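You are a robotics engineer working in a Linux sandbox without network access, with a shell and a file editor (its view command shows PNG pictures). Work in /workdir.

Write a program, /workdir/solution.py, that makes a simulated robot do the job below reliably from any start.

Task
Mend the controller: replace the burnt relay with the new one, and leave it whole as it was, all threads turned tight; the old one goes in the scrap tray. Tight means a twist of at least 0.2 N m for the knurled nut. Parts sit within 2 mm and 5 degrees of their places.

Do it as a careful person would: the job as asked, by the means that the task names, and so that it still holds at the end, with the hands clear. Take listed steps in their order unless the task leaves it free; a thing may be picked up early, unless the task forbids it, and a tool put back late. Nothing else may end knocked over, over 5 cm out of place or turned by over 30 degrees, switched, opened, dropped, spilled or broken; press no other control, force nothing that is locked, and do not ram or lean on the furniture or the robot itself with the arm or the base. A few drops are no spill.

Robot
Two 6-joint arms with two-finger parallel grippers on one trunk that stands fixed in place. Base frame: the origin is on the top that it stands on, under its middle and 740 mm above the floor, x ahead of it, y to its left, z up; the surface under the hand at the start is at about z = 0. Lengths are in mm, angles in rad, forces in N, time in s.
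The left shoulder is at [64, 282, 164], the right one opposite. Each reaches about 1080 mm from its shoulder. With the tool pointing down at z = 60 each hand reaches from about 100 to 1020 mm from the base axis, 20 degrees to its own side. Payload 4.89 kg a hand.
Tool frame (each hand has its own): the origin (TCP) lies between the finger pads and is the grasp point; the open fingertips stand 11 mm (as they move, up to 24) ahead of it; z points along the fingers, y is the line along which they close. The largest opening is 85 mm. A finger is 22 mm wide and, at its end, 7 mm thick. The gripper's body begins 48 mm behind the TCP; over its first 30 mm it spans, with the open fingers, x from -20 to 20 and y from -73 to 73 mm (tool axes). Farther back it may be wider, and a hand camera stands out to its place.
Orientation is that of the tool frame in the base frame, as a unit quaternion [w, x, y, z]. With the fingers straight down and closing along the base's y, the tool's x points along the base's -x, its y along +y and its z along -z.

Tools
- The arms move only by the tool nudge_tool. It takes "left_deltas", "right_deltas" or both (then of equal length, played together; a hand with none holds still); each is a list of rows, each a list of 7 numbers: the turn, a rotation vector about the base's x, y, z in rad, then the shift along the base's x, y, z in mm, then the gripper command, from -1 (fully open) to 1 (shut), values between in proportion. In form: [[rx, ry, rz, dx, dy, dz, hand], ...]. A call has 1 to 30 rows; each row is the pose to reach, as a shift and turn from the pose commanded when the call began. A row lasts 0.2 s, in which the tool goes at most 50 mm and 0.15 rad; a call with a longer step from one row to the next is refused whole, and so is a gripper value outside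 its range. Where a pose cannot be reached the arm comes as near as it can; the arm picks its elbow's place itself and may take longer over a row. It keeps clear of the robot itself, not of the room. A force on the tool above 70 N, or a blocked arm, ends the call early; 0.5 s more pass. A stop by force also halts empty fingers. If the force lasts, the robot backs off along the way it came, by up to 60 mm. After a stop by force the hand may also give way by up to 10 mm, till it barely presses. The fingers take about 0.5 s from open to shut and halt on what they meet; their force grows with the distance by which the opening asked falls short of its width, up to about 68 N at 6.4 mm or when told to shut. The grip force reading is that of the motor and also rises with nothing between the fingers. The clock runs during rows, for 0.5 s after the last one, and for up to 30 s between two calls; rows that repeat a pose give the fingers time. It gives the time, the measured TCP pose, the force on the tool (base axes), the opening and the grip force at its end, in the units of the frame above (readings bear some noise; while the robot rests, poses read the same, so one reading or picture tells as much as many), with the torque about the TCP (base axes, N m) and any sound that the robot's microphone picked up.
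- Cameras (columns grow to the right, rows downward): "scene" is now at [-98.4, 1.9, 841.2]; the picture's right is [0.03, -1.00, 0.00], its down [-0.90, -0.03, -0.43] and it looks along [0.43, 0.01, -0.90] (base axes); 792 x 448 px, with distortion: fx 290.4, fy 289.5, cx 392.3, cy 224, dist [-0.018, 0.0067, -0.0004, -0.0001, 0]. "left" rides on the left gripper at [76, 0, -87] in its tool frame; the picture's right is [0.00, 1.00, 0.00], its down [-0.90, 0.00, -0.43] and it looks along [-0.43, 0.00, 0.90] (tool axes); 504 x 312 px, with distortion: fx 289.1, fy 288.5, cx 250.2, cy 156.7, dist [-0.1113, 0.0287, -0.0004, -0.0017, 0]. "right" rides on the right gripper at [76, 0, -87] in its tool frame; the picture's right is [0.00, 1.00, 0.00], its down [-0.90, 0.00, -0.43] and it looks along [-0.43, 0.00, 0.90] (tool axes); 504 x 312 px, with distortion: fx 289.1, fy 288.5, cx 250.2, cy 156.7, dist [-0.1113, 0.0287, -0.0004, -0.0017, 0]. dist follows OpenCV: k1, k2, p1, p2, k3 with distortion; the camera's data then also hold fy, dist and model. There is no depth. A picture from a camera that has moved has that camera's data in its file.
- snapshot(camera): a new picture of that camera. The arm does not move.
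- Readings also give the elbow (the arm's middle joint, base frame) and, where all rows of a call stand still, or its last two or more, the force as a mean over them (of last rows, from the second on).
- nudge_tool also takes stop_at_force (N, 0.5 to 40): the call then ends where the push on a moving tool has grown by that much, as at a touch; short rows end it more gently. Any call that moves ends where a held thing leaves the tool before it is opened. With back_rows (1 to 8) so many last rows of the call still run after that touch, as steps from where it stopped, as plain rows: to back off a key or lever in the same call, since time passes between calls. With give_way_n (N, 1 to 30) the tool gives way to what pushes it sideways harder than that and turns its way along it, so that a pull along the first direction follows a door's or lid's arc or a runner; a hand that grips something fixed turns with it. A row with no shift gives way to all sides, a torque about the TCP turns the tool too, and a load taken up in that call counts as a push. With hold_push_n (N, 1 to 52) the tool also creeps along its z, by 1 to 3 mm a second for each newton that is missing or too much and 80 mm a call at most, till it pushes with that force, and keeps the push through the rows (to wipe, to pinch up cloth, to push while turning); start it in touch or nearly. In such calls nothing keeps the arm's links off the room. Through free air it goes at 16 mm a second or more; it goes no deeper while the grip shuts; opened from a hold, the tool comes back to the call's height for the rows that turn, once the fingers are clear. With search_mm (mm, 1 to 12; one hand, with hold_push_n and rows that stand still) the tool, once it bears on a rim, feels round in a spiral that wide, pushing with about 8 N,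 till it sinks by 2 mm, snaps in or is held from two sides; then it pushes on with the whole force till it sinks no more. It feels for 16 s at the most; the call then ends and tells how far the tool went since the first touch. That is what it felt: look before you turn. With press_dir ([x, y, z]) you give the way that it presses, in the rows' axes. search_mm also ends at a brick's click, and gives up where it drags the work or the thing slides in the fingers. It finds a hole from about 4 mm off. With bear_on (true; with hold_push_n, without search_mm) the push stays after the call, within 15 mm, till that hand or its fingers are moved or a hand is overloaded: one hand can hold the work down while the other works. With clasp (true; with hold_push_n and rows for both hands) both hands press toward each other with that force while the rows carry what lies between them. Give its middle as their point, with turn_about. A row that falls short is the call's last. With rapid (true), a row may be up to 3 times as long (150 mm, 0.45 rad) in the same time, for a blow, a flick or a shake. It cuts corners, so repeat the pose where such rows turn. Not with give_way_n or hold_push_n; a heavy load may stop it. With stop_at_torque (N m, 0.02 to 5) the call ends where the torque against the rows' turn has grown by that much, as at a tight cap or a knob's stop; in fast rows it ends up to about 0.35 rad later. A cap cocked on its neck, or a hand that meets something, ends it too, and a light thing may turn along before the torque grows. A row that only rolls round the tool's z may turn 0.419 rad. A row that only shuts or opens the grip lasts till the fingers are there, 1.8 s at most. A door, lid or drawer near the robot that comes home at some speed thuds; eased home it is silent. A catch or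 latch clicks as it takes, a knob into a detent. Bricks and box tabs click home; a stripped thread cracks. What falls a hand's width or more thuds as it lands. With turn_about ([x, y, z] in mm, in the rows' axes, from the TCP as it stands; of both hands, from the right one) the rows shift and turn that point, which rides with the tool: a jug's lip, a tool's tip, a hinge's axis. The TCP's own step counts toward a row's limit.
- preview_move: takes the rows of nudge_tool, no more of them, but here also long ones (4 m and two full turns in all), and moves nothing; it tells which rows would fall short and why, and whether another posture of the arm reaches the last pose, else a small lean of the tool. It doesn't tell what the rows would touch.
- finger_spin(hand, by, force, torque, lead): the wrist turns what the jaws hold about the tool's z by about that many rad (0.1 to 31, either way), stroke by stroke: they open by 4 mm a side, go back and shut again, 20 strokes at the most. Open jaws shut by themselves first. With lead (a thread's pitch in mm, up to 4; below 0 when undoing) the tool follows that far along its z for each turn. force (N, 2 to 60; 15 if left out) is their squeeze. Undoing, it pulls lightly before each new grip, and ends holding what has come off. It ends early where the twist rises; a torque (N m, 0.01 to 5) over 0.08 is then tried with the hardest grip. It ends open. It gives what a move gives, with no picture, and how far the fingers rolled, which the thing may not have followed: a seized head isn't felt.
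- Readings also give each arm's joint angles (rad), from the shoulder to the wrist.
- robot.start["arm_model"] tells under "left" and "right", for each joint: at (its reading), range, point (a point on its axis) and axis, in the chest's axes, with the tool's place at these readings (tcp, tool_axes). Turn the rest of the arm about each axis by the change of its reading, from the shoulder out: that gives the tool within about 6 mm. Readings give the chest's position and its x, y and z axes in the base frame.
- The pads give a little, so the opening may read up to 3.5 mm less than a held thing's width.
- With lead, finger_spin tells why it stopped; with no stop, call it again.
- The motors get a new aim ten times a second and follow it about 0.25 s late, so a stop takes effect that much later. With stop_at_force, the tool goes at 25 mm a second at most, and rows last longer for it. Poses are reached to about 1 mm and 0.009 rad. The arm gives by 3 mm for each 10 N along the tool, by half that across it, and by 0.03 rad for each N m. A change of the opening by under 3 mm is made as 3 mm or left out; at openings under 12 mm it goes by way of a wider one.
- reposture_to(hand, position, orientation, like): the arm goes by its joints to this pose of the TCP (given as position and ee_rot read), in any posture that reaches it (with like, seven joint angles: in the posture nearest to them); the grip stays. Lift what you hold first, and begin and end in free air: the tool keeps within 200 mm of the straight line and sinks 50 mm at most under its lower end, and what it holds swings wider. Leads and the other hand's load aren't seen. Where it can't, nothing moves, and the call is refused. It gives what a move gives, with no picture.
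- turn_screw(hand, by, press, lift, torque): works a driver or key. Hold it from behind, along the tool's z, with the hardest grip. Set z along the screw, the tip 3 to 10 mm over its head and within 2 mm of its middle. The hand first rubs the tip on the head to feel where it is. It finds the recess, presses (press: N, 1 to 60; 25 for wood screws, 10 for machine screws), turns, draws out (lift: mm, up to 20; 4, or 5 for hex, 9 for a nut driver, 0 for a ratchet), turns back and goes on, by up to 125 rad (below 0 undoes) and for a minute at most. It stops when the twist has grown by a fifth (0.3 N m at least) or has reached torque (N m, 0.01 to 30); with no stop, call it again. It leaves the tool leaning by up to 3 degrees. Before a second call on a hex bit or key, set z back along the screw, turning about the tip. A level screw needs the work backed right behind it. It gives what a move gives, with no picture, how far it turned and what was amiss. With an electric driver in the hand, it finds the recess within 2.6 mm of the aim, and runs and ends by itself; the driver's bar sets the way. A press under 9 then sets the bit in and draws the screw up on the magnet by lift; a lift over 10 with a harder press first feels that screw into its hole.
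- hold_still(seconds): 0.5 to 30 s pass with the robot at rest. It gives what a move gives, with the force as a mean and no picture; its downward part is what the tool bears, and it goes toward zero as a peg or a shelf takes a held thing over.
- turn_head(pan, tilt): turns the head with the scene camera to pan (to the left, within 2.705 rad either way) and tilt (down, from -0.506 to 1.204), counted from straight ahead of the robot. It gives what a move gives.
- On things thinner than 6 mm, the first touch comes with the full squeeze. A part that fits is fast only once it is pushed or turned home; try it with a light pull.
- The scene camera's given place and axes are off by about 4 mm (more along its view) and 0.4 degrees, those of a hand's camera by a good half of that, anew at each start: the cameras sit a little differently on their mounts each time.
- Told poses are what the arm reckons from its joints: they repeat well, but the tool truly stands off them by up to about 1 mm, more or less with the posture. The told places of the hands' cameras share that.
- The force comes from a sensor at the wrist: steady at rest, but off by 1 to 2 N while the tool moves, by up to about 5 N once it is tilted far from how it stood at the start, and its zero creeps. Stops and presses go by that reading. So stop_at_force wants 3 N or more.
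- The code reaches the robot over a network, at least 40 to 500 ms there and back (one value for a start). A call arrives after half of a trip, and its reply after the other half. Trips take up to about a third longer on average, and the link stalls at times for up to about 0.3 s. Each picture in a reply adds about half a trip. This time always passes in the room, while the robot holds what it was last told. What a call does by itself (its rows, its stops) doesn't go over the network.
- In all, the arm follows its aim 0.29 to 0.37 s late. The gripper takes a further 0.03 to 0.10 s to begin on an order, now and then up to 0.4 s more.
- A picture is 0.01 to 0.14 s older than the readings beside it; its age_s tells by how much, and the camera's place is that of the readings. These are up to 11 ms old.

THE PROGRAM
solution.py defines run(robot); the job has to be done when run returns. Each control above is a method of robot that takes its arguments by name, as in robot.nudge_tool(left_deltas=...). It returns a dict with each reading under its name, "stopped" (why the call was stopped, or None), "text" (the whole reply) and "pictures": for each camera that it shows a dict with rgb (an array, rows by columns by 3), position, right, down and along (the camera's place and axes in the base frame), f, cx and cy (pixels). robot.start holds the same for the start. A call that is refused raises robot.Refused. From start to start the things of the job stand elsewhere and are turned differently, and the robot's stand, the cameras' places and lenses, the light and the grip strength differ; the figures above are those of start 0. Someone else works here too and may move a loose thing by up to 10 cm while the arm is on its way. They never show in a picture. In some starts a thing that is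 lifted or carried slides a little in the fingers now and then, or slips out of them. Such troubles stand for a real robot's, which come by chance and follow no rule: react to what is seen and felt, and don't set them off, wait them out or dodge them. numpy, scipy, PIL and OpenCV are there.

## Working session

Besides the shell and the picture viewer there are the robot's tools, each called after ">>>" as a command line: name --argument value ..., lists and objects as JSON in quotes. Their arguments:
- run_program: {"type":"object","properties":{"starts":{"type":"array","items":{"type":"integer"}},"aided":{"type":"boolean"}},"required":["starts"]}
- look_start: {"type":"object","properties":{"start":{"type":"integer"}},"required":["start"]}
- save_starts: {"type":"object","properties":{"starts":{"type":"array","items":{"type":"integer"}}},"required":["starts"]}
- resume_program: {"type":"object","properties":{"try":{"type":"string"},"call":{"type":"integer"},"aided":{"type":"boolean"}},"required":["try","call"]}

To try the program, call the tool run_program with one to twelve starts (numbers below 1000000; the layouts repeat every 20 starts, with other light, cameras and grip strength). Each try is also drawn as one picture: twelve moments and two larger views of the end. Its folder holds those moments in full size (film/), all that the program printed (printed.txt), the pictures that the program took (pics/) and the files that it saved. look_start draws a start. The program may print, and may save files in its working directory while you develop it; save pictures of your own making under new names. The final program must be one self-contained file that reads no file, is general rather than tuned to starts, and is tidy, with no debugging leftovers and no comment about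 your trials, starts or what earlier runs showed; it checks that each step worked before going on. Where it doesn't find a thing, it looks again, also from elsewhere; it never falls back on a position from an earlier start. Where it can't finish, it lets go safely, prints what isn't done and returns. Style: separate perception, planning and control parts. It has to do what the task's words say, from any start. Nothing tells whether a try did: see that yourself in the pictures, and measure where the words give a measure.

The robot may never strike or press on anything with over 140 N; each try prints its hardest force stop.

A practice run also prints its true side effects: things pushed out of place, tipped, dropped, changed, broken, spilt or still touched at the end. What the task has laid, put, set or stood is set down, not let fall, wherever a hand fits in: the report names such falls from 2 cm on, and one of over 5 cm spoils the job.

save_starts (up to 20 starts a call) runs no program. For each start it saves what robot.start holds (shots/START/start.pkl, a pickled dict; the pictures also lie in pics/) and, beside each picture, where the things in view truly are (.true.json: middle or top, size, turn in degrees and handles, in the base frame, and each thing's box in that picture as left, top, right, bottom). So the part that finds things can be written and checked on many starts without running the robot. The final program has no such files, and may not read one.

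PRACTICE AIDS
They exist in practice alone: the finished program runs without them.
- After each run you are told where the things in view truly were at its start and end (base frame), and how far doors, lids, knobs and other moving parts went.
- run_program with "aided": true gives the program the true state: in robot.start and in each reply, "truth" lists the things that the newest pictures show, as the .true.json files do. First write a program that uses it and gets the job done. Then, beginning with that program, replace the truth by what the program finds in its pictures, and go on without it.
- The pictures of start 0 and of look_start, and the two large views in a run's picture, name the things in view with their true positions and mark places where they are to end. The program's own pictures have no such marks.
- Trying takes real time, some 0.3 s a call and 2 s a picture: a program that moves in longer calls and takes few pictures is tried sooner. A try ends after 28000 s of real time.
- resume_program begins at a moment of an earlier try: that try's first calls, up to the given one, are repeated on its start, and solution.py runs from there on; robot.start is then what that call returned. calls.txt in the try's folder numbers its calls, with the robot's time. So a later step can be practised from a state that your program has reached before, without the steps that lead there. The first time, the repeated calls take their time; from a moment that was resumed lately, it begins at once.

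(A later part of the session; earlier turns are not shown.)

View /workdir/dev/out.png

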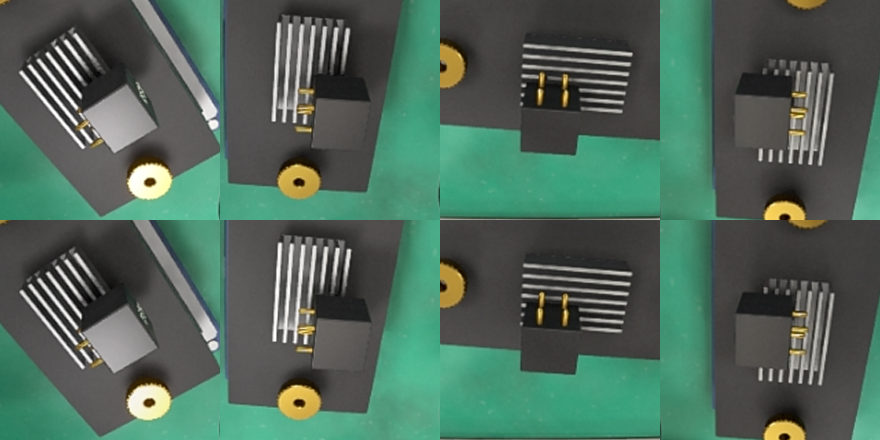

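```bash
cd /workdir && ls dev dev/src && wc -l dev/src/*.py && cat dev/build.sh && ls runs | tail -15
```

```text
dev:
D
L
S
base.py
build.sh
core.py
drop.py
drop2.py
e1.py
e10.py
e11.py
e12.py
e13.py
e14.py
e15.py
e16.py
e17.py
e18.py
e19.py
e2.py
e3.py
e4.py
e5.py
e6.py
e7.py
e8.py
e9.py
ed.py
g1.py
hook.py
masks.py
mkres.py
mont.py
out.png
pr.sh
rect.py
res.py
showmap.py
src
src_024
src_025
src_029
t1.py
t10.py
t11.py
t12.py
t13.py
t14.py
t15.py
t16.py
t17.py
t18.py
t19.py
t2.py
t20.py
t21.py
t22.py
t3.py
t4.py
t5.py
t6.py
t7.py
t8.py
t9.py
u1.py
u2.py
u3.py
u4.py
u5.py
v.py
x1.py
x2.py
x3.py
x4.py
x5.py
x6.py

dev/src:
a_head.py
b_parts.py
c_view.py
d_find.py
e_plan.py
f_control.py
g_work.py
h_job.py
  117 dev/src/a_head.py
  136 dev/src/b_parts.py
  198 dev/src/c_view.py
  262 dev/src/d_find.py
  305 dev/src/e_plan.py
  157 dev/src/f_control.py
  341 dev/src/g_work.py
  485 dev/src/h_job.py
 2001 total
cd /workdir; cat dev/src/*.py > dev/core.py; if [ "$1" = final ]; then cp dev/core.py solution.py; else cat dev/core.py dev/hook.py $1 > solution.py; fi; python3 -c "import solution"; wc -l dev/core.py
032_start20
032_start42
032_start43
032_start44
032_start45
032_start46
032_start47
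032_start48
032_start50
032_start52
032_start54
033_start10
033_start3
033_start4
033_start8
```

```bash
cd /workdir && cat dev/src/a_head.py dev/src/b_parts.py dev/src/c_view.py
```

```text
"""Replace the controller's burnt relay with the new one and close the controller again.

The file has five parts: geometry, perception, planning, control and the job itself.
Lengths are in mm, angles in rad, forces in N; a pose is a 4 x 4 matrix in the base frame.
"""
import contextlib
import itertools
from dataclasses import dataclass, replace
from functools import partial

import cv2
import numpy as np
from scipy import ndimage
from scipy.spatial import ConvexHull
from scipy.spatial.transform import Rotation

# ======================================================================================
# Geometry
# ======================================================================================

DEG = np.pi / 180
UP = np.array([0.0, 0.0, 1.0])
SIDES = np.r_[np.eye(3), -np.eye(3)]


def shift(x=0.0, y=0.0, z=0.0):
    pose = np.eye(4)
    pose[:3, 3] = x, y, z
    return pose


def turn(x=0.0, y=0.0, z=0.0):
    """The pose that turns by the rotation vector (x, y, z)."""
    pose = np.eye(4)
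    pose[:3, :3] = cv2.Rodrigues(np.array([x, y, z], float))[0]
    return pose


def inv(pose):
    return np.linalg.inv(pose)


def place_of(pose):
    return pose[:3, 3].copy()


def turn_of(pose):
    return Rotation.from_matrix(pose[:3, :3]).as_rotvec()


def moved_to(pose, place):
    return shift(*(place - pose[:3, 3])) @ pose


def carried(pose, points):
    return np.asarray(points, float) @ pose[:3, :3].T + pose[:3, 3]


def about(point, rotation):
    """The given rotation, carried out about a point."""
    return shift(*point) @ rotation @ shift(*-np.asarray(point, float))


def bearing(vector):
    return np.arctan2(vector[1], vector[0])


def wrapped(angle):
    return (angle + np.pi) % (2 * np.pi) - np.pi


def length(vector):
    return np.linalg.norm(vector, axis=-1)


def swing(a, b):
    """The shortest rotation vector that takes the unit vector a to b."""
    axis = np.cross(a, b)
    return axis * np.arctan2(length(axis), a @ b) / max(length(axis), 1e-9)


def levelled(pose, tops=SIDES, up=UP):
    """The pose turned so that the top that points nearest to `up` lies level."""
    normals = np.asarray(tops) @ pose[:3, :3].T
    return about(place_of(pose), turn(*swing(normals[(normals @ up).argmax()], UP))) @ pose


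def gap(a, b):
    """Distance and angle between two poses."""
    return length(a[:3, 3] - b[:3, 3]), length(turn_of(inv(a) @ b))


def corners(xs, ys, zs):
    return np.array(list(itertools.product(xs, ys, zs)), float)


def circle(radius, x=0.0, y=0.0, z=0.0, count=36):
    angles = np.arange(count) * 2 * np.pi / count
    return np.c_[x + radius * np.cos(angles), y + radius * np.sin(angles), np.full(count, z)]


DOWN = turn(y=np.pi)                    # fingers straight down, camera on the -x side
ACROSS = turn(z=np.pi / 2) @ DOWN       # fingers closing along x, camera on the -y side


class Trouble(Exception):
    """A step has not worked."""


class Blocked(Trouble):
    """An arm could not go where it was sent."""


class Lost(Trouble):
    """Something was looked for everywhere and not found."""


# ======================================================================================
# The parts
# ======================================================================================
# A part's frame lies in the middle of its body, with y along its length and z up.
# The controller's frame lies on the bench under its middle; its labelled front faces -x.

STUD_YS, STUD_TOP = (72.0, -72.0), 78.0
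SOCKET_YS = (-44.0, 0.0, 44.0)
BOARD_Z = 23.6
RELAY_SEAT, BAR_SEAT, LID_SEAT, NUT_SEAT = 45.0, 63.0, 46.5, 78.0
THREAD_PITCH = 1.0
NUT_WIDTH, NUT_BITE = 25.5, 5.0
TRAY_FLOOR = 4.0


@dataclass
class Outline:
    """The convex outline of some points of a part, to be laid on a picture's edges."""
    points: np.ndarray
    channel: str = None         # in which the inside is lighter; None takes any change of colour
    facing: np.ndarray = None   # of a flat face that is seen from this side only
    lowest: float = -np.inf     # what lies lower on the part is left out


@dataclass
class Grip:
    """A way to hold a part."""
    axis: np.ndarray            # along which the fingers close
    width: float
    bite: float                 # how far the fingertips go past the spot
    spot: tuple = (0, 0, 0)
    play: float = 0.0           # how far the spot may be moved along the part's length
    cost: float = 0.0           # of a grip that is for want of room only


@dataclass(eq=False)
class Part:
    name: str
    size: tuple
    colour: str
    outlines: list              # as seen from above; the first one frames the whole top
    shell: list = ()            # as seen from any side; the first one is the silhouette
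    grips: list = ()            # the usual one first
    tops: np.ndarray = (UP,)    # the faces that may be up when it is laid aside
    legs: float = 0.0           # what stands out below the body
    hole_mouth: float = 0.0     # height over the middle at which a stud enters it
    bulk: list = ()             # boxes that it fills, if not just its body
    seat: np.ndarray = None     # where it belongs, in the controller's frame
    pose: np.ndarray = None
    fitted: bool = True         # sits in the controller
    fallen: bool = False        # may lie anywhere and anyhow

    def box(self):
        x, y, z = np.array(self.size) / 2
        return (-x, x), (-y, y), (-z - self.legs, z)

    def grip_of(self, tool):
        """The grip that a tool at this pose has."""
        return max(self.grips, key=lambda grip: abs(tool[:3, 1] @ self.pose[:3, :3] @ grip.axis))

    def opening_for(self, tool):
        return self.grip_of(tool).width + (10 if self.fallen else 15)

    def lowest(self, pose):
        points = corners(*self.box()) if self.legs else np.concatenate([outline.points for outline in self.shell])
        return carried(pose, points)[:, 2].min()

    def resting(self, attitude, x, y, floor=0.0):
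        """The part's pose when it rests on a floor, turned like `attitude`."""
        return shift(z=floor - self.lowest(attitude)) @ moved_to(attitude, (x, y, attitude[2, 3]))


def solid(points, faces=SIDES):
    """The outlines of a convex body: its silhouette and its flat faces."""
    return [Outline(points), *(Outline(points[points @ n > (points @ n).max() - 0.1], facing=n) for n in faces)]


def holes(ys, *zs):
    return [Outline(circle(3.4, y=y, z=z, count=20), facing=UP * np.sign(z)) for y in ys for z in zs]


def make_nut(y):
    top, hub = circle(13.1, z=7), Outline(circle(6, z=-7), facing=-UP)
    return Part("nut", (26, 26, 14), "gold", [Outline(top, "red"), *holes([0], 7)],
                shell=[*solid(np.r_[top, circle(13.1, z=-1)], (UP, -UP)), hub, *holes([0], 7, -7)],
                grips=[Grip(axis, NUT_WIDTH, NUT_BITE) for axis in circle(1, count=24)[:12]],
                seat=shift(0, y, NUT_SEAT))


def make_lid():
    body = corners((-46.3, 46.3), (-88.4, 88.4), (-24.5, 24.5))
    fins = [Outline(corners((x - 1, x + 1), (-28, 28), [42.5]), "light", UP) for x in np.linspace(-17, 17, 7)]
    label = Outline(corners([-46.3], (-38.3, 38.3), (-12.8, 11.2)), "light", -SIDES[0])
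    marks = fins + holes(STUD_YS, 24.5)
    return Part("lid", (92, 176, 49), "grey", [Outline(body, lowest=24.4), *marks], shell=[*solid(body), label, *marks],
                grips=[Grip(SIDES[0], 36, 6, (0, 0, 33.5), 15), Grip(UP, 49, -28, play=45)], hole_mouth=21.5,
                bulk=[((-46, 46), (-88, 88), (-24.5, 24.5)), ((-18, 18), (-28, 28), (24.5, 42.5))],
                seat=shift(z=LID_SEAT))


def make_bar():
    prism = np.r_[corners((-9.1, 9.1), (-77, 77), (-5, 5)), corners((-6, 6), (-80, 80), (-5, 5))]
    return Part("bar", (18, 160, 10), "yellow", [Outline(prism, "warm"), *holes(STUD_YS, 5)],
                shell=solid(prism, SIDES[[0, 2, 3, 5]]) + holes(STUD_YS, 5, -5), tops=(UP, -UP),
                grips=[Grip(SIDES[0], 18, 3.5, play=45), Grip(UP, 10, 1, play=45)], hole_mouth=-5,
                seat=shift(z=BAR_SEAT))


def make_relay(name, seat=None):
    body = solid(corners((-13.7, 13.7), (-13.7, 13.7), (-12.8, 12.8)))
    return Part(name, (28, 28, 26), "grey", body, shell=body, tops=SIDES, legs=8,
                grips=[Grip(SIDES[0], 28, 3), Grip(SIDES[1], 28, 3), Grip(UP, 34, 3, (0, 0, -4), cost=400)],
                seat=seat, fitted=seat is not None)


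def make_tray():
    walls = [((x, x + 3), (-62, 62), (-11, 11)) for x in (-48, 45)]
    walls += [((-48, 48), (y, y + 3), (-11, 11)) for y in (-62, 59)]
    return Part("tray", (96, 124, 22), "red", [Outline(corners((-48, 48), (-62, 62), (-11, 11)), "warm")],
                bulk=[((-48, 48), (-62, 62), (-11, TRAY_FLOOR - 11)), *walls], fitted=False)


CLOSED = ([Outline(o.points + [0, 0, LID_SEAT], o.channel, lowest=o.lowest + LID_SEAT)
           for o in make_lid().outlines[:-2]]
          + [Outline(circle(13.1, y=y, z=NUT_SEAT + 7), "red") for y in STUD_YS])
BOARD = [Outline(corners((-37, 37), (-62, 62), [BOARD_Z]), "dark")]
PINS = corners((-6, 6), (-9, 9), (-17, -18.5, -20))
OPEN_CONTROLLER = [((-62, 62), (-112, 112), (0, 10)), ((-56, 56), (-98, 98), (0, 26)), ((-19, 19), (-64, 64), (0, 40)),
                   *(((-6, 6), (y - 6, y + 6), (0, STUD_TOP)) for y in STUD_YS)]


def fingertip(opening):
    """How far the fingertips stand ahead of the TCP."""
    return np.interp(opening, (0, 14, 28, 40, 60, 73, 85), (24.2, 24.2, 23.6, 22.5, 19, 15.5, 11))


# ======================================================================================
# Perception
# ======================================================================================

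EDGE_CONTRAST = 2.5
LEVEL = (8, 8, 0, 0, 0, 10 * DEG)       # the freedom of a part that rests on a known floor
ANYHOW = (4, 4, 4, 10 * DEG, 10 * DEG, 10 * DEG)


class View:
    """A picture with its camera's pose, split into the colour classes that the job needs."""

    def __init__(self, picture, mount_error=None, tool=None, opening=None):
        camera = shift(*picture["position"])
        camera[:3, :3] = np.array([picture[key] for key in ("right", "down", "along")]).T
        self.told_camera = camera
        self.camera = camera if mount_error is None else camera @ mount_error
        self.tool = tool
        self.focal = np.array([picture["f"], picture.get("fy", picture["f"])])
        self.middle = np.array([picture["cx"], picture["cy"]])
        self.distortion = np.array(picture.get("dist", np.zeros(5)), float)

        self.rgb = cv2.GaussianBlur(np.asarray(picture["rgb"], np.float32), (0, 0), 0.7)
        red, green, blue = cv2.split(self.rgb)
        hue, saturation, value = cv2.split(cv2.cvtColor(self.rgb, cv2.COLOR_RGB2HSV))
        self.channels = {"light": (red + 2 * green + blue) / 4, "red": red, "warm": red - blue,
                         "dark": -red, "gold": (red + green) / 2 - blue}
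        self.clear = np.ones(hue.shape, bool) if tool is None else ~self._fingers(opening)
        self.mat = self.clear & (abs(hue - 152) < 24) & (saturation > 0.33) & (value > 35)
        self.red = self.clear & (abs(hue - 180) > 166) & (saturation > 0.38) & (value > 45)
        self.yellow = self.clear & (abs(hue - 43) < 19) & (saturation > 0.45) & (value > 50)
        self.blue = self.clear & (abs(hue - 225) < 20) & (saturation > 0.45) & (value > 45)
        self.gold = self.yellow | self.clear & (red > 235) & (green > 215)
        lightness = value / (np.median(value[self.mat]) if self.mat.any() else 150)
        self.grey = self.clear & (lightness < 1.05) & ~(self.mat | self.red | self.yellow | self.blue)
        # The parts' sides mirror the mat: yellow and gold ones stay short of blue, grey ones dark.
        brass = self.yellow | (blue < green / 2 - 4) & (red < 1.6 * green)
        dark = np.where(self.grey, 2.2 - 2 * lightness, self.mat * (3 - 6 * lightness)).clip(0, 1)
        in_tray = ndimage.binary_fill_holes(self.red) & ~self.red
        self.likeness = {"yellow": 1.0 * brass, "gold": np.maximum(brass, 0.7 * self.gold),
                         "grey": np.maximum(dark, in_tray)}

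    def project(self, points, camera=None):
        """The pixels (column, row) of points given in the base frame."""
        local = carried(inv(self.camera if camera is None else camera), points)
        depth = np.maximum(local[..., 2], 1.0)
        x, y = np.clip(local[..., 0] / depth, -2, 2), np.clip(local[..., 1] / depth, -2, 2)
        k1, k2, p1, p2, k3 = self.distortion
        r = x * x + y * y
        radial = 1 + r * (k1 + r * (k2 + r * k3))
        bent = np.stack([x * radial + 2 * p1 * x * y + p2 * (r + 2 * x * x),
                         y * radial + 2 * p2 * x * y + p1 * (r + 2 * y * y)], axis=-1)
        return bent * self.focal + self.middle

    def rays(self, pixels):
        bent = (np.reshape(pixels, (-1, 1, 2)) - self.middle) / self.focal
        flat = cv2.undistortPoints(bent, np.eye(3), self.distortion)[:, 0]
        rays = np.c_[flat, np.ones(len(flat))] @ self.camera[:3, :3].T
        return rays / length(rays)[:, None]

    def on_level(self, pixels, height):
        """Where the pixels' rays meet the level plane at that height."""
        rays, eye = self.rays(pixels), place_of(self.camera)
        return eye + rays * (height - eye[2]) / np.minimum(rays[:, 2:], -0.05)

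    def read(self, image, pixels):
        """The image's values at the pixels; 0 outside of the picture."""
        where = [pixels[..., 1], pixels[..., 0]]
        return ndimage.map_coordinates(image.astype(np.float32, copy=False), where, order=1)

    def share(self, mask, points):
        """Which share of the points in clear view falls on the mask."""
        pixels = self.project(points)
        return self.read(mask, pixels).sum() / max(self.read(self.clear, pixels).sum(), 1.0)

    def silhouette(self, points):
        """The mask of what the convex body with these corners covers."""
        ring = cv2.convexHull(self.project(points).round().astype(np.int32))
        return cv2.fillConvexPoly(np.zeros(self.rgb.shape[:2], np.uint8), ring, 1)

    def _fingers(self, opening):
        mask = np.zeros(self.rgb.shape[:2], np.uint8)
        half, tip = opening / 2, fingertip(opening)
        finger = np.r_[corners((-12, 12), (half - 1, half + 12), [tip + 1]),
                       corners((-15, 15), (half - 1, half + 32), [tip - 48])]
        links = corners((-20, 20), (half - 1, 80), (tip - 48, -48))
        for part, side in itertools.product((finger, links), (-1, 1)):
            mask |= self.silhouette(carried(self.tool, part * [1, side, 1]))
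        return cv2.dilate(mask, np.ones((5, 5), np.uint8)) > 0


def match_edges(view, outline, pose, reach):
    """Seek the picture's edges up to `reach` pixels from an outline that is laid over it.

    Gives the matched points of the outline, their normals and the found pixels, and how many
    points were in view.
    """
    local = carried(inv(view.camera) @ pose, outline.points)
    flat = (local[:, :2] / np.maximum(local[:, 2:], 20.0) * view.focal).astype(np.float32)
    ring = cv2.convexHull(flat, returnPoints=False)[:, 0]
    counts = np.clip(length(flat[np.roll(ring, -1)] - flat[ring]) / 4, 1, 24).astype(int)
    side = np.repeat(np.arange(len(ring)), counts)
    first, last = outline.points[ring[side]], outline.points[np.roll(ring, -1)[side]]
    points = first + (last - first) * np.concatenate([(np.arange(n) + 0.5) / n for n in counts])[:, None]

    pixels = view.project(carried(pose, points))
    along = view.project(carried(pose, points + 0.01 * (last - first))) - pixels
    normals = np.c_[along[:, 1], -along[:, 0]] / (length(along)[:, None] + 1e-12)
    offsets = np.arange(-reach - 1.0, reach + 1.25, 0.5)
    lines = pixels[:, None] + offsets[None, :, None] * normals[:, None]
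    clear = view.read(view.clear, lines) > 0.99
    if outline.channel:
        profile = view.read(view.channels[outline.channel], lines)
        fall = profile[:, :-2] - profile[:, 2:]
    else:
        profile = np.stack([view.read(plane, lines) for plane in cv2.split(view.rgb)], axis=-1)
        fall = length(profile[:, :-2] - profile[:, 2:]) / 1.5
    fall = fall * (clear[:, :-2] & clear[:, 2:])
    before, at, after = fall[:, :-2], fall[:, 1:-1], fall[:, 2:]
    peaks = np.where((at >= before) & (at > after) & (at > EDGE_CONTRAST), at, 0)
    best = np.argmax(np.sqrt(peaks) / (1 + (offsets[2:-2] / reach) ** 2), axis=1)
    before, at, after, peak = (a[np.arange(len(best)), best] for a in (before, at, after, peaks))
    offset = offsets[2:-2][best] + 0.25 * (after - before) / np.maximum(2 * at - before - after, 1e-6)

    seen = clear[:, len(offsets) // 2] & (points[:, 2] > outline.lowest)
    if outline.facing is not None:
        to_eye = place_of(inv(pose) @ view.camera) - points
        seen &= to_eye @ outline.facing > 0.15 * length(to_eye)
    good = seen & (peak > 0)
    return points[good], normals[good], (pixels + offset[:, None] * normals)[good], seen.sum()


def match_all(views, outlines, pose, reach):
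    matches, seen = [], 0
    for view in views:
        *found, counts = zip(*(match_edges(view, outline, pose, reach) for outline in outlines))
        matches.append((view, *map(np.concatenate, found)))
        seen += sum(counts)
    return matches, seen


def edge_misses(matches, pose, camera_change=np.eye(4)):
    return np.concatenate([
        ((view.project(carried(pose, points), view.camera @ camera_change) - found) * normals).sum(1)
        for view, points, normals, found in matches])


def small_pose(step):
    return shift(*step[:3]) @ turn(*step[3:])


def robust_step(misses, doubt, scale):
    """The step that makes the misses least; `doubt` is how large each entry may well be."""
    doubt = np.asarray(doubt, float)
    start = misses(0 * doubt)
    slopes = np.array([(misses(1e-3 * row) - start) * 1e3 if row.any() else 0 * start
                       for row in np.diag(doubt)]).T
    step = np.zeros(len(doubt))
    for _ in range(8):
        weighted = slopes.T / (1 + ((start + slopes @ step) / scale) ** 2) / scale ** 2
        step = -np.linalg.solve(weighted @ slopes + np.eye(len(doubt)), weighted @ start)
    return step * doubt


def fit(views, outlines, guess, doubt, axes=np.eye(4), reaches=(10, 6, 3, 2, 1.5)):
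    """Move the guess till its outlines lie on the pictures' edges.

    `doubt` gives the freedom along and about `axes`. Returns the pose and the share of the
    outlines' visible length that found an edge.
    """
    pose = guess
    for reach in reaches:
        matches, seen = match_all(views, outlines, pose, reach)
        frame = moved_to(axes, place_of(pose))
        rest = inv(frame) @ pose
        step = robust_step(lambda s: edge_misses(matches, frame @ small_pose(s) @ rest), doubt, reach / 3)
        pose = frame @ small_pose(step) @ rest
    return pose, (abs(edge_misses(matches, pose)) < 1.0).sum() / max(seen, 12)


def best_fit(views, outlines, guesses, doubt, **options):
    return max((fit(views, outlines, guess, doubt, **options) for guess in guesses), key=lambda entry: entry[1])


def fit_camera_mount(views, outlines, pose):
    """How the camera truly sits on the hand, from views of one level part from several sides."""
    doubt = [*LEVEL, 3, 3, 3, 0.4 * DEG, 0.4 * DEG, 0.4 * DEG]
    error = np.eye(4)
    for chosen, reach in zip([outlines[:1]] * 3 + [outlines] * 3, (12, 8, 4, 2, 1.5, 1.5)):
        matches, seen = match_all(views, chosen, pose, reach)
        step = robust_step(lambda s: edge_misses(matches, pose @ small_pose(s[:6]), small_pose(s[6:])),
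                           doubt, reach / 3)
        pose, error = pose @ small_pose(step[:6]), error @ small_pose(step[6:])
        for view in views:
            view.camera = view.told_camera @ error
    return error, pose, (abs(edge_misses(matches, pose)) < 1.0).sum() / max(seen, 12)
```

```bash
cd /workdir && cat dev/src/d_find.py
```

```text
def plan_view(view, image, middle, radius, cell):
    """The image as seen from straight above, on the level through `middle`; [i, j] is x, y."""
    steps = np.arange(-radius, radius + cell / 2, cell)
    points = middle + np.stack(np.meshgrid(steps, steps, [0.0], indexing="ij"), axis=-1)[:, :, 0]
    return view.read(image, view.project(points)), points


def sightings(view, colour, size, middle, radius, most=4):
    """Poses on the level through `middle` at which a patch of that colour and size shows."""
    cell = max(min(size) / 14, radius / 200)
    patch, points = plan_view(view, getattr(view, colour), middle, radius + max(size) / 2, cell)
    clear, _ = plan_view(view, view.clear, middle, radius + max(size) / 2, cell)
    patch += 0.5 * (1 - clear)
    half = int(np.hypot(*size) / 2 / cell) + 5
    x, y = np.mgrid[-half:half + 1, -half:half + 1] * cell
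    yaws = np.arange(0, np.pi / 2 if size[0] == size[1] else np.pi, min(size) / max(size) / 6 + 2 * DEG)
    scores = []
    for yaw in yaws:
        outside = np.maximum(abs(x * np.cos(yaw) + y * np.sin(yaw)) - size[0] / 2,
                             abs(y * np.cos(yaw) - x * np.sin(yaw)) - size[1] / 2) / cell
        inner, ring = outside < -0.5, abs(outside - 2) < 1.5
        scores.append(cv2.filter2D(patch, -1, (inner / inner.sum() - 0.5 * ring / ring.sum()).astype(np.float32)))
    best, best_yaw = np.max(scores, axis=0), yaws[np.argmax(scores, axis=0)]
    best[length(points - middle) > radius] = 0
    poses = []
    while len(poses) < most and best.max() > 0.55:
        peak = np.unravel_index(best.argmax(), best.shape)
        poses.append(shift(*points[peak]) @ turn(z=best_yaw[peak]))
        best[length(points - points[peak]) < 0.6 * max(size)] = 0
    return poses


def find_controller(view):
    """The closed controller's rough pose: two gold nuts on a dark lid, with the mat around it."""
    labels, count = ndimage.label(view.gold)
    middles = ndimage.center_of_mass(view.gold, labels, range(1, count + 1))
    spots = [view.on_level(middle[::-1], NUT_SEAT + 7)[0]
             for middle, area in zip(middles, np.bincount(labels.ravel())[1:]) if area > 15]
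    best, best_score = None, 1.2
    for right, left in itertools.combinations(sorted(spots, key=lambda spot: spot[1]), 2):
        misfit = abs(length(left - right) - np.ptp(STUD_YS))
        if misfit < 10:
            pose = shift(*(right + left)[:2] / 2) @ turn(z=bearing(left - right) - np.pi / 2)
            lid = view.share(view.grey, carried(pose, corners((-32, 32), range(-75, 76, 15), [71])))
            score = lid + view.share(view.mat, carried(pose, circle(150))) - misfit / 40
            if score > best_score:
                best, best_score = pose, score
    return best


def slid(part, pose, scale=1):
    """Guesses along a part's length, which its long edges leave open."""
    return [pose @ shift(y=n * scale * part.size[1] / 60) for n in (0, -1, 1, -2, 2, -3, 3)]


def find_level(view, part, near, radius):
    """Likely poses of a part that rests the right way up on the mat, with their edge shares."""
    found = []
    for guess in sightings(view, part.colour, part.size[:2], np.array([*near[:2], part.size[2]]), radius):
        pose, _ = fit([view], part.outlines[:1], guess @ shift(z=-part.size[2] / 2), LEVEL, reaches=(14, 8, 4, 2))
        found.append(best_fit([view], part.outlines, slid(part, pose), LEVEL, reaches=(3, 2, 1.5)))
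    return found


def label_match(view, pose):
    """How much the relay's top looks like its label, 40A, written along the relay's -y."""
    label = np.zeros((112, 112), np.uint8)
    for stroke in ([(32, 72), (32, 40), (14, 64), (38, 64)], [(72, 72), (85, 40), (98, 72)], [(76, 64), (94, 64)]):
        cv2.polylines(label, [np.array(stroke)], False, 255, 6)
    cv2.ellipse(label, (54, 56), (9, 16), 0, 0, 360, 255, 6)
    label = cv2.GaussianBlur(label, (0, 0), 2.5)[6:-6:2, 6:-6:2]
    row, column = np.mgrid[6:106:2, 6:106:2]
    points = np.stack([14 - row / 4, 14 - column / 4, 13 + 0 * row], axis=-1)
    top = view.read(view.channels["light"], view.project(carried(pose, points)))
    return np.corrcoef(top.ravel() + 1e-6 * row.ravel(), label.ravel())[0, 1]


def top_warmth(view, pose):
    """Red less blue, all over a relay's top."""
    top = corners(range(-10, 11), range(-10, 11), [13])
    return view.read(view.channels["warm"], view.project(carried(pose, top)))


def scorch(view, pose):
    """How plainly a relay's top shows the orange ring of a burn."""
    return np.percentile(top_warmth(view, pose), 90) / 80


def top_match(view, pose):
    return max(3 * (label_match(view, pose) - 0.3), scorch(view, pose) - 0.4)


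def find_burnt(view, relays):
    """The scorched relay, or None, and its seat. The relays' labels read away from the blue one."""
    burnt = max(relays, key=lambda relay: scorch(view, relay.pose))
    blue = min(relays, key=lambda relay: top_warmth(view, relay.pose).mean())
    return burnt if scorch(view, burnt.pose) > 0.3 else None, burnt.seat @ turn(z=np.pi * (blue.seat[1, 3] < 0))


def pin_match(view, pose):
    """How plainly gold pins show where this pose has them; two of the four may be hidden."""
    gold = view.channels["gold"]
    pins = view.read(gold, view.project(carried(pose, PINS))).reshape(4, -1).mean(axis=1)
    around = view.read(gold, view.project(place_of(pose) + circle(26)))
    return (np.sort(pins)[-2] + pins.mean() - 2 * np.median(around)) / 80


def find_relay(view, part, near, radius):
    """Likely poses of a relay on the mat, on whichever face it rests, with their edge shares."""
    found = []
    for top in sightings(view, part.colour, (28, 28), np.array([*near[:2], 28]), radius):
        middle = view.project(place_of(top))
        guesses = [moved_to(top @ turn(z=yaw * DEG), view.on_level(middle, height)[0])
                   for height in (14, 21) for yaw in (0, -30, 30)]
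        cube, share = best_fit([view], part.outlines[:1], guesses, LEVEL, reaches=(12, 8, 5, 3))
        if share < 0.4:
            continue
        options = []
        for quarter, (tilt, roll) in itertools.product(range(4), ((0, 0), (1, 0), (1, 1), (2, 0))):
            attitude = cube @ turn(z=quarter * np.pi / 2) @ turn(x=tilt * np.pi / 2) @ turn(z=roll * np.pi / 2)
            height = part.resting(attitude, 0, 0)[2, 3]
            pose = moved_to(attitude, view.on_level(view.project(place_of(cube)), height)[0])
            pose, _ = fit([view], part.outlines[:1], pose, LEVEL, reaches=(3,))
            options.append((pin_match(view, pose) if tilt else top_match(view, pose), pose))
        evidence, pose = max(options, key=lambda option: option[0])
        pose, share = fit([view], part.outlines, pose, LEVEL, reaches=(3, 2, 1.5))
        found.append((pose, share if evidence > 0.25 else share / 2))
    return found


def surface_samples(points, count, random):
    """Points spread over the convex body with these corners, and their normals."""
    hull = ConvexHull(points)
    facets = points[hull.simplices]
    areas = length(np.cross(facets[:, 1] - facets[:, 0], facets[:, 2] - facets[:, 0]))
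    chosen = np.searchsorted(areas.cumsum(), (np.arange(count) + 0.5) * areas.sum() / count)
    weights = random.dirichlet([0.6] * 3, count)
    return (weights[..., None] * facets[chosen]).sum(axis=1), hull.equations[chosen, :3]


def colour_fits(views, masks, part, near, possible):
    """Poses of any tilt in which the part's surface falls on the masks, with scores, the best first."""
    def fill(points):
        return np.mean([view.read(mask, view.project(points)) for view, mask in zip(views, masks)], axis=0)

    random = np.random.default_rng(0)
    probes, normals = surface_samples(part.shell[0].points, 90, random)
    steps = np.arange(-200, 200, 5)
    grid = corners(near[0] + steps, near[1] + steps, range(5, 115, 5))
    odds = (fill(grid) * possible(grid)).clip(0.01) ** 4
    places = random.choice(grid, 600, p=odds / odds.sum())
    turns = Rotation.from_quat(random.normal(size=(len(places), 4))).as_matrix()
    scores = np.full(len(places), -np.inf)
    for spread in np.geomspace(0.8, 0.04, 70):
        new_places = places + random.normal(size=places.shape) * spread * max(part.size) / 6
        new_turns = Rotation.from_rotvec(random.normal(size=places.shape) * spread).as_matrix() @ turns
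        points = new_places[:, None] + probes @ new_turns.transpose(0, 2, 1)
        upward = 0.15 + (new_turns[:, 2] @ normals.T).clip(-0.1)
        new_scores = np.average(fill(points), 1, upward) + 0.02 * points[..., 2].min(axis=1).clip(None, 0)
        better = (new_scores > scores) & possible(new_places)
        places[better], turns[better], scores[better] = new_places[better], new_turns[better], new_scores[better]
        kept = np.argsort(-scores)[:max(len(scores) - 10, 200)]
        places, turns, scores = places[kept], turns[kept], scores[kept]
    return [(shift(*place) @ turn(*Rotation.from_matrix(matrix).as_rotvec()), score)
            for place, matrix, score in zip(places, turns, scores)]


def right_way_round(views, part, pose):
    """Of the poses that fill the same room, the one that pins, holes or marks speak for, else the likeliest."""
    def evidence(twin):
        likely = 0.1 * (twin[2, 2] + min(part.lowest(twin) + 2, 0)) - 0.03 * gap(twin, before)[1]
        if part.legs:
            signs = [pin_match(view, twin) + max(top_match(view, twin), 0) * (twin[2, 2] > 0.5) for view in views]
            return likely + np.sort(signs)[-2:].mean()
        matches, seen = match_all(views, part.shell, twin, 2)
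        return likely + ((abs(edge_misses(matches, twin)) < 1.5).sum() - seen / 2) / 50

    before = pose if part.pose is None else part.pose
    middle = part.shell[0].points.mean(axis=0)
    turns = [turn(*vector) for vector in Rotation.create_group("O").as_rotvec()]
    return max((pose @ about(middle, t) for t in turns if np.allclose(abs(carried(t, part.size)), part.size, atol=3)),
               key=evidence)


def find_anyhow(views, part, near, likely, others, possible):
    """The pose of a part that may lie at any height and tilt, from views from several sides, or None."""
    def merit(found):
        covered = [view.clear * view.silhouette(carried(found[0], body[0].points)) for view in views]
        colour = np.mean([(mask * area).sum() / (area.sum() + 1) for mask, area in zip(masks, covered)])
        return (found[1] + colour / 2) * (sum(area.sum() > 200 for area in covered) > 1)

    masks = [np.float32(view.clear * (view.likeness[part.colour] - 0.4)) for view in views]
    for (view, mask), other in itertools.product(zip(views, masks), others):
        mask *= 1 - view.silhouette(carried(other.pose, other.shell[0].points))
    rough = []
    for pose, score in colour_fits(views, masks, part, near, possible):
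        if score > 0.05 and len(rough) < 9 and sum(gap(pose, other)[0] < 25 for other in rough) < 3:
            rough.append(pose)
    if not rough + likely:
        return None
    guesses = likely + [pose @ turn(y=roll * DEG) for pose in rough for roll in range(0, 180, 30)]
    guesses += [levelled(pose, tops) for pose in rough for tops in (SIDES, [UP])]
    body = [outline for outline in part.shell if not outline.channel]
    reaches = np.geomspace(4 + min(part.size) / 4, 1.5, 6)
    pose, _ = max((fit(views, body, guess, ANYHOW, reaches=reaches) for guess in guesses), key=merit)
    pose, _ = max((fit(views, body, guess, ANYHOW, reaches=(6, 3, 1.5)) for guess in slid(part, pose, 3)), key=merit)
    found = best_fit(views, part.shell, slid(part, right_way_round(views, part, pose)), ANYHOW, reaches=(2, 1.5))
    return found[0] if merit(found) > 0.92 else None


def hints(view, part, near, radius):
    """Places on the mat where a far view shows something of the part's colour and size."""
    side = min(part.size), max(part.size)
    tops = sightings(view, part.colour, side, np.array([*near[:2], part.size[2]]), radius, most=60)
    around = [view.share(view.mat, carried(top, circle(max(part.size) / 2 + 22))) for top in tops]
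    return [place_of(tops[n]) for n in np.argsort(around)[::-1][:3] if around[n] > 0.6]


def find(view, part, near, radius, possible):
    """The pose of a part that lies level on the mat within `radius` of `near`, or None."""
    found = (find_relay if part.legs else find_level)(view, part, near, radius)
    found = [(share, pose) for pose, share in found if share > 0.62 and possible(pose)]
    if not found:
        return None
    pose = max(found, key=lambda entry: entry[0])[1]
    if part.legs or part.pose is None:
        return pose
    return min((pose, pose @ turn(z=np.pi)), key=lambda twin: gap(twin, part.pose)[1])


def find_gripped(view, part, expected):
    """The tool-frame pose of a part that is gripped but still rests where it lay."""
    pose, share = fit([view], part.outlines, view.tool @ expected, (0.2, 0.2, 0, 0, 0, 0.1 * DEG),
                      reaches=(4, 3, 2, 1.5))
    return inv(view.tool) @ pose if share > 0.5 else expected


def find_carried(view, part, expected):
    """The tool-frame pose of a carried part: its weight may have drawn it down, a touch turned it."""
    best = partial(best_fit, [view], part.outlines, reaches=(6, 4, 2, 1.5))
    pose, share = best([shift(z=-z) @ view.tool @ expected for z in (0, 4, 8, 12)], (0.04, 0.04, 3, 0, 0, 0))
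    if share < 0.65:
        guesses = [view.tool @ shift(x, 0, z) @ about((0, 0, 18), turn(y=tilt * DEG)) @ expected
                   for x, z, tilt in corners((0, -5, 5), (0, 5), (0, -10, 10))]
        turned, turned_share = best(guesses, (0.5, 0.05, 0.5, 0, 3 * DEG, 0), axes=view.tool)
        if turned_share > max(share + 0.25, 0.75):
            pose, share = turned, turned_share
    return inv(view.tool) @ pose if share > 0.45 else expected


def sees_in_tray(view, tray, part):
    """Whether the tray's red floor shows all over, save where the part is believed to lie."""
    floor = carried(tray.pose, corners(range(-40, 41, 10), range(-50, 51, 10), [TRAY_FLOOR - tray.size[2] / 2]))
    body = carried(part.pose, corners(*[(-8, 0, 8)] * 3))
    return view.share(view.red, floor) > 0.6 and view.share(view.red, body) < 0.3


def sees_tray(view, tray):
    """Whether red floor shows all round the place where the tray's middle is believed to be."""
    return view.share(view.red, carried(tray.pose, circle(38, z=TRAY_FLOOR - tray.size[2] / 2))) > 0.75
```

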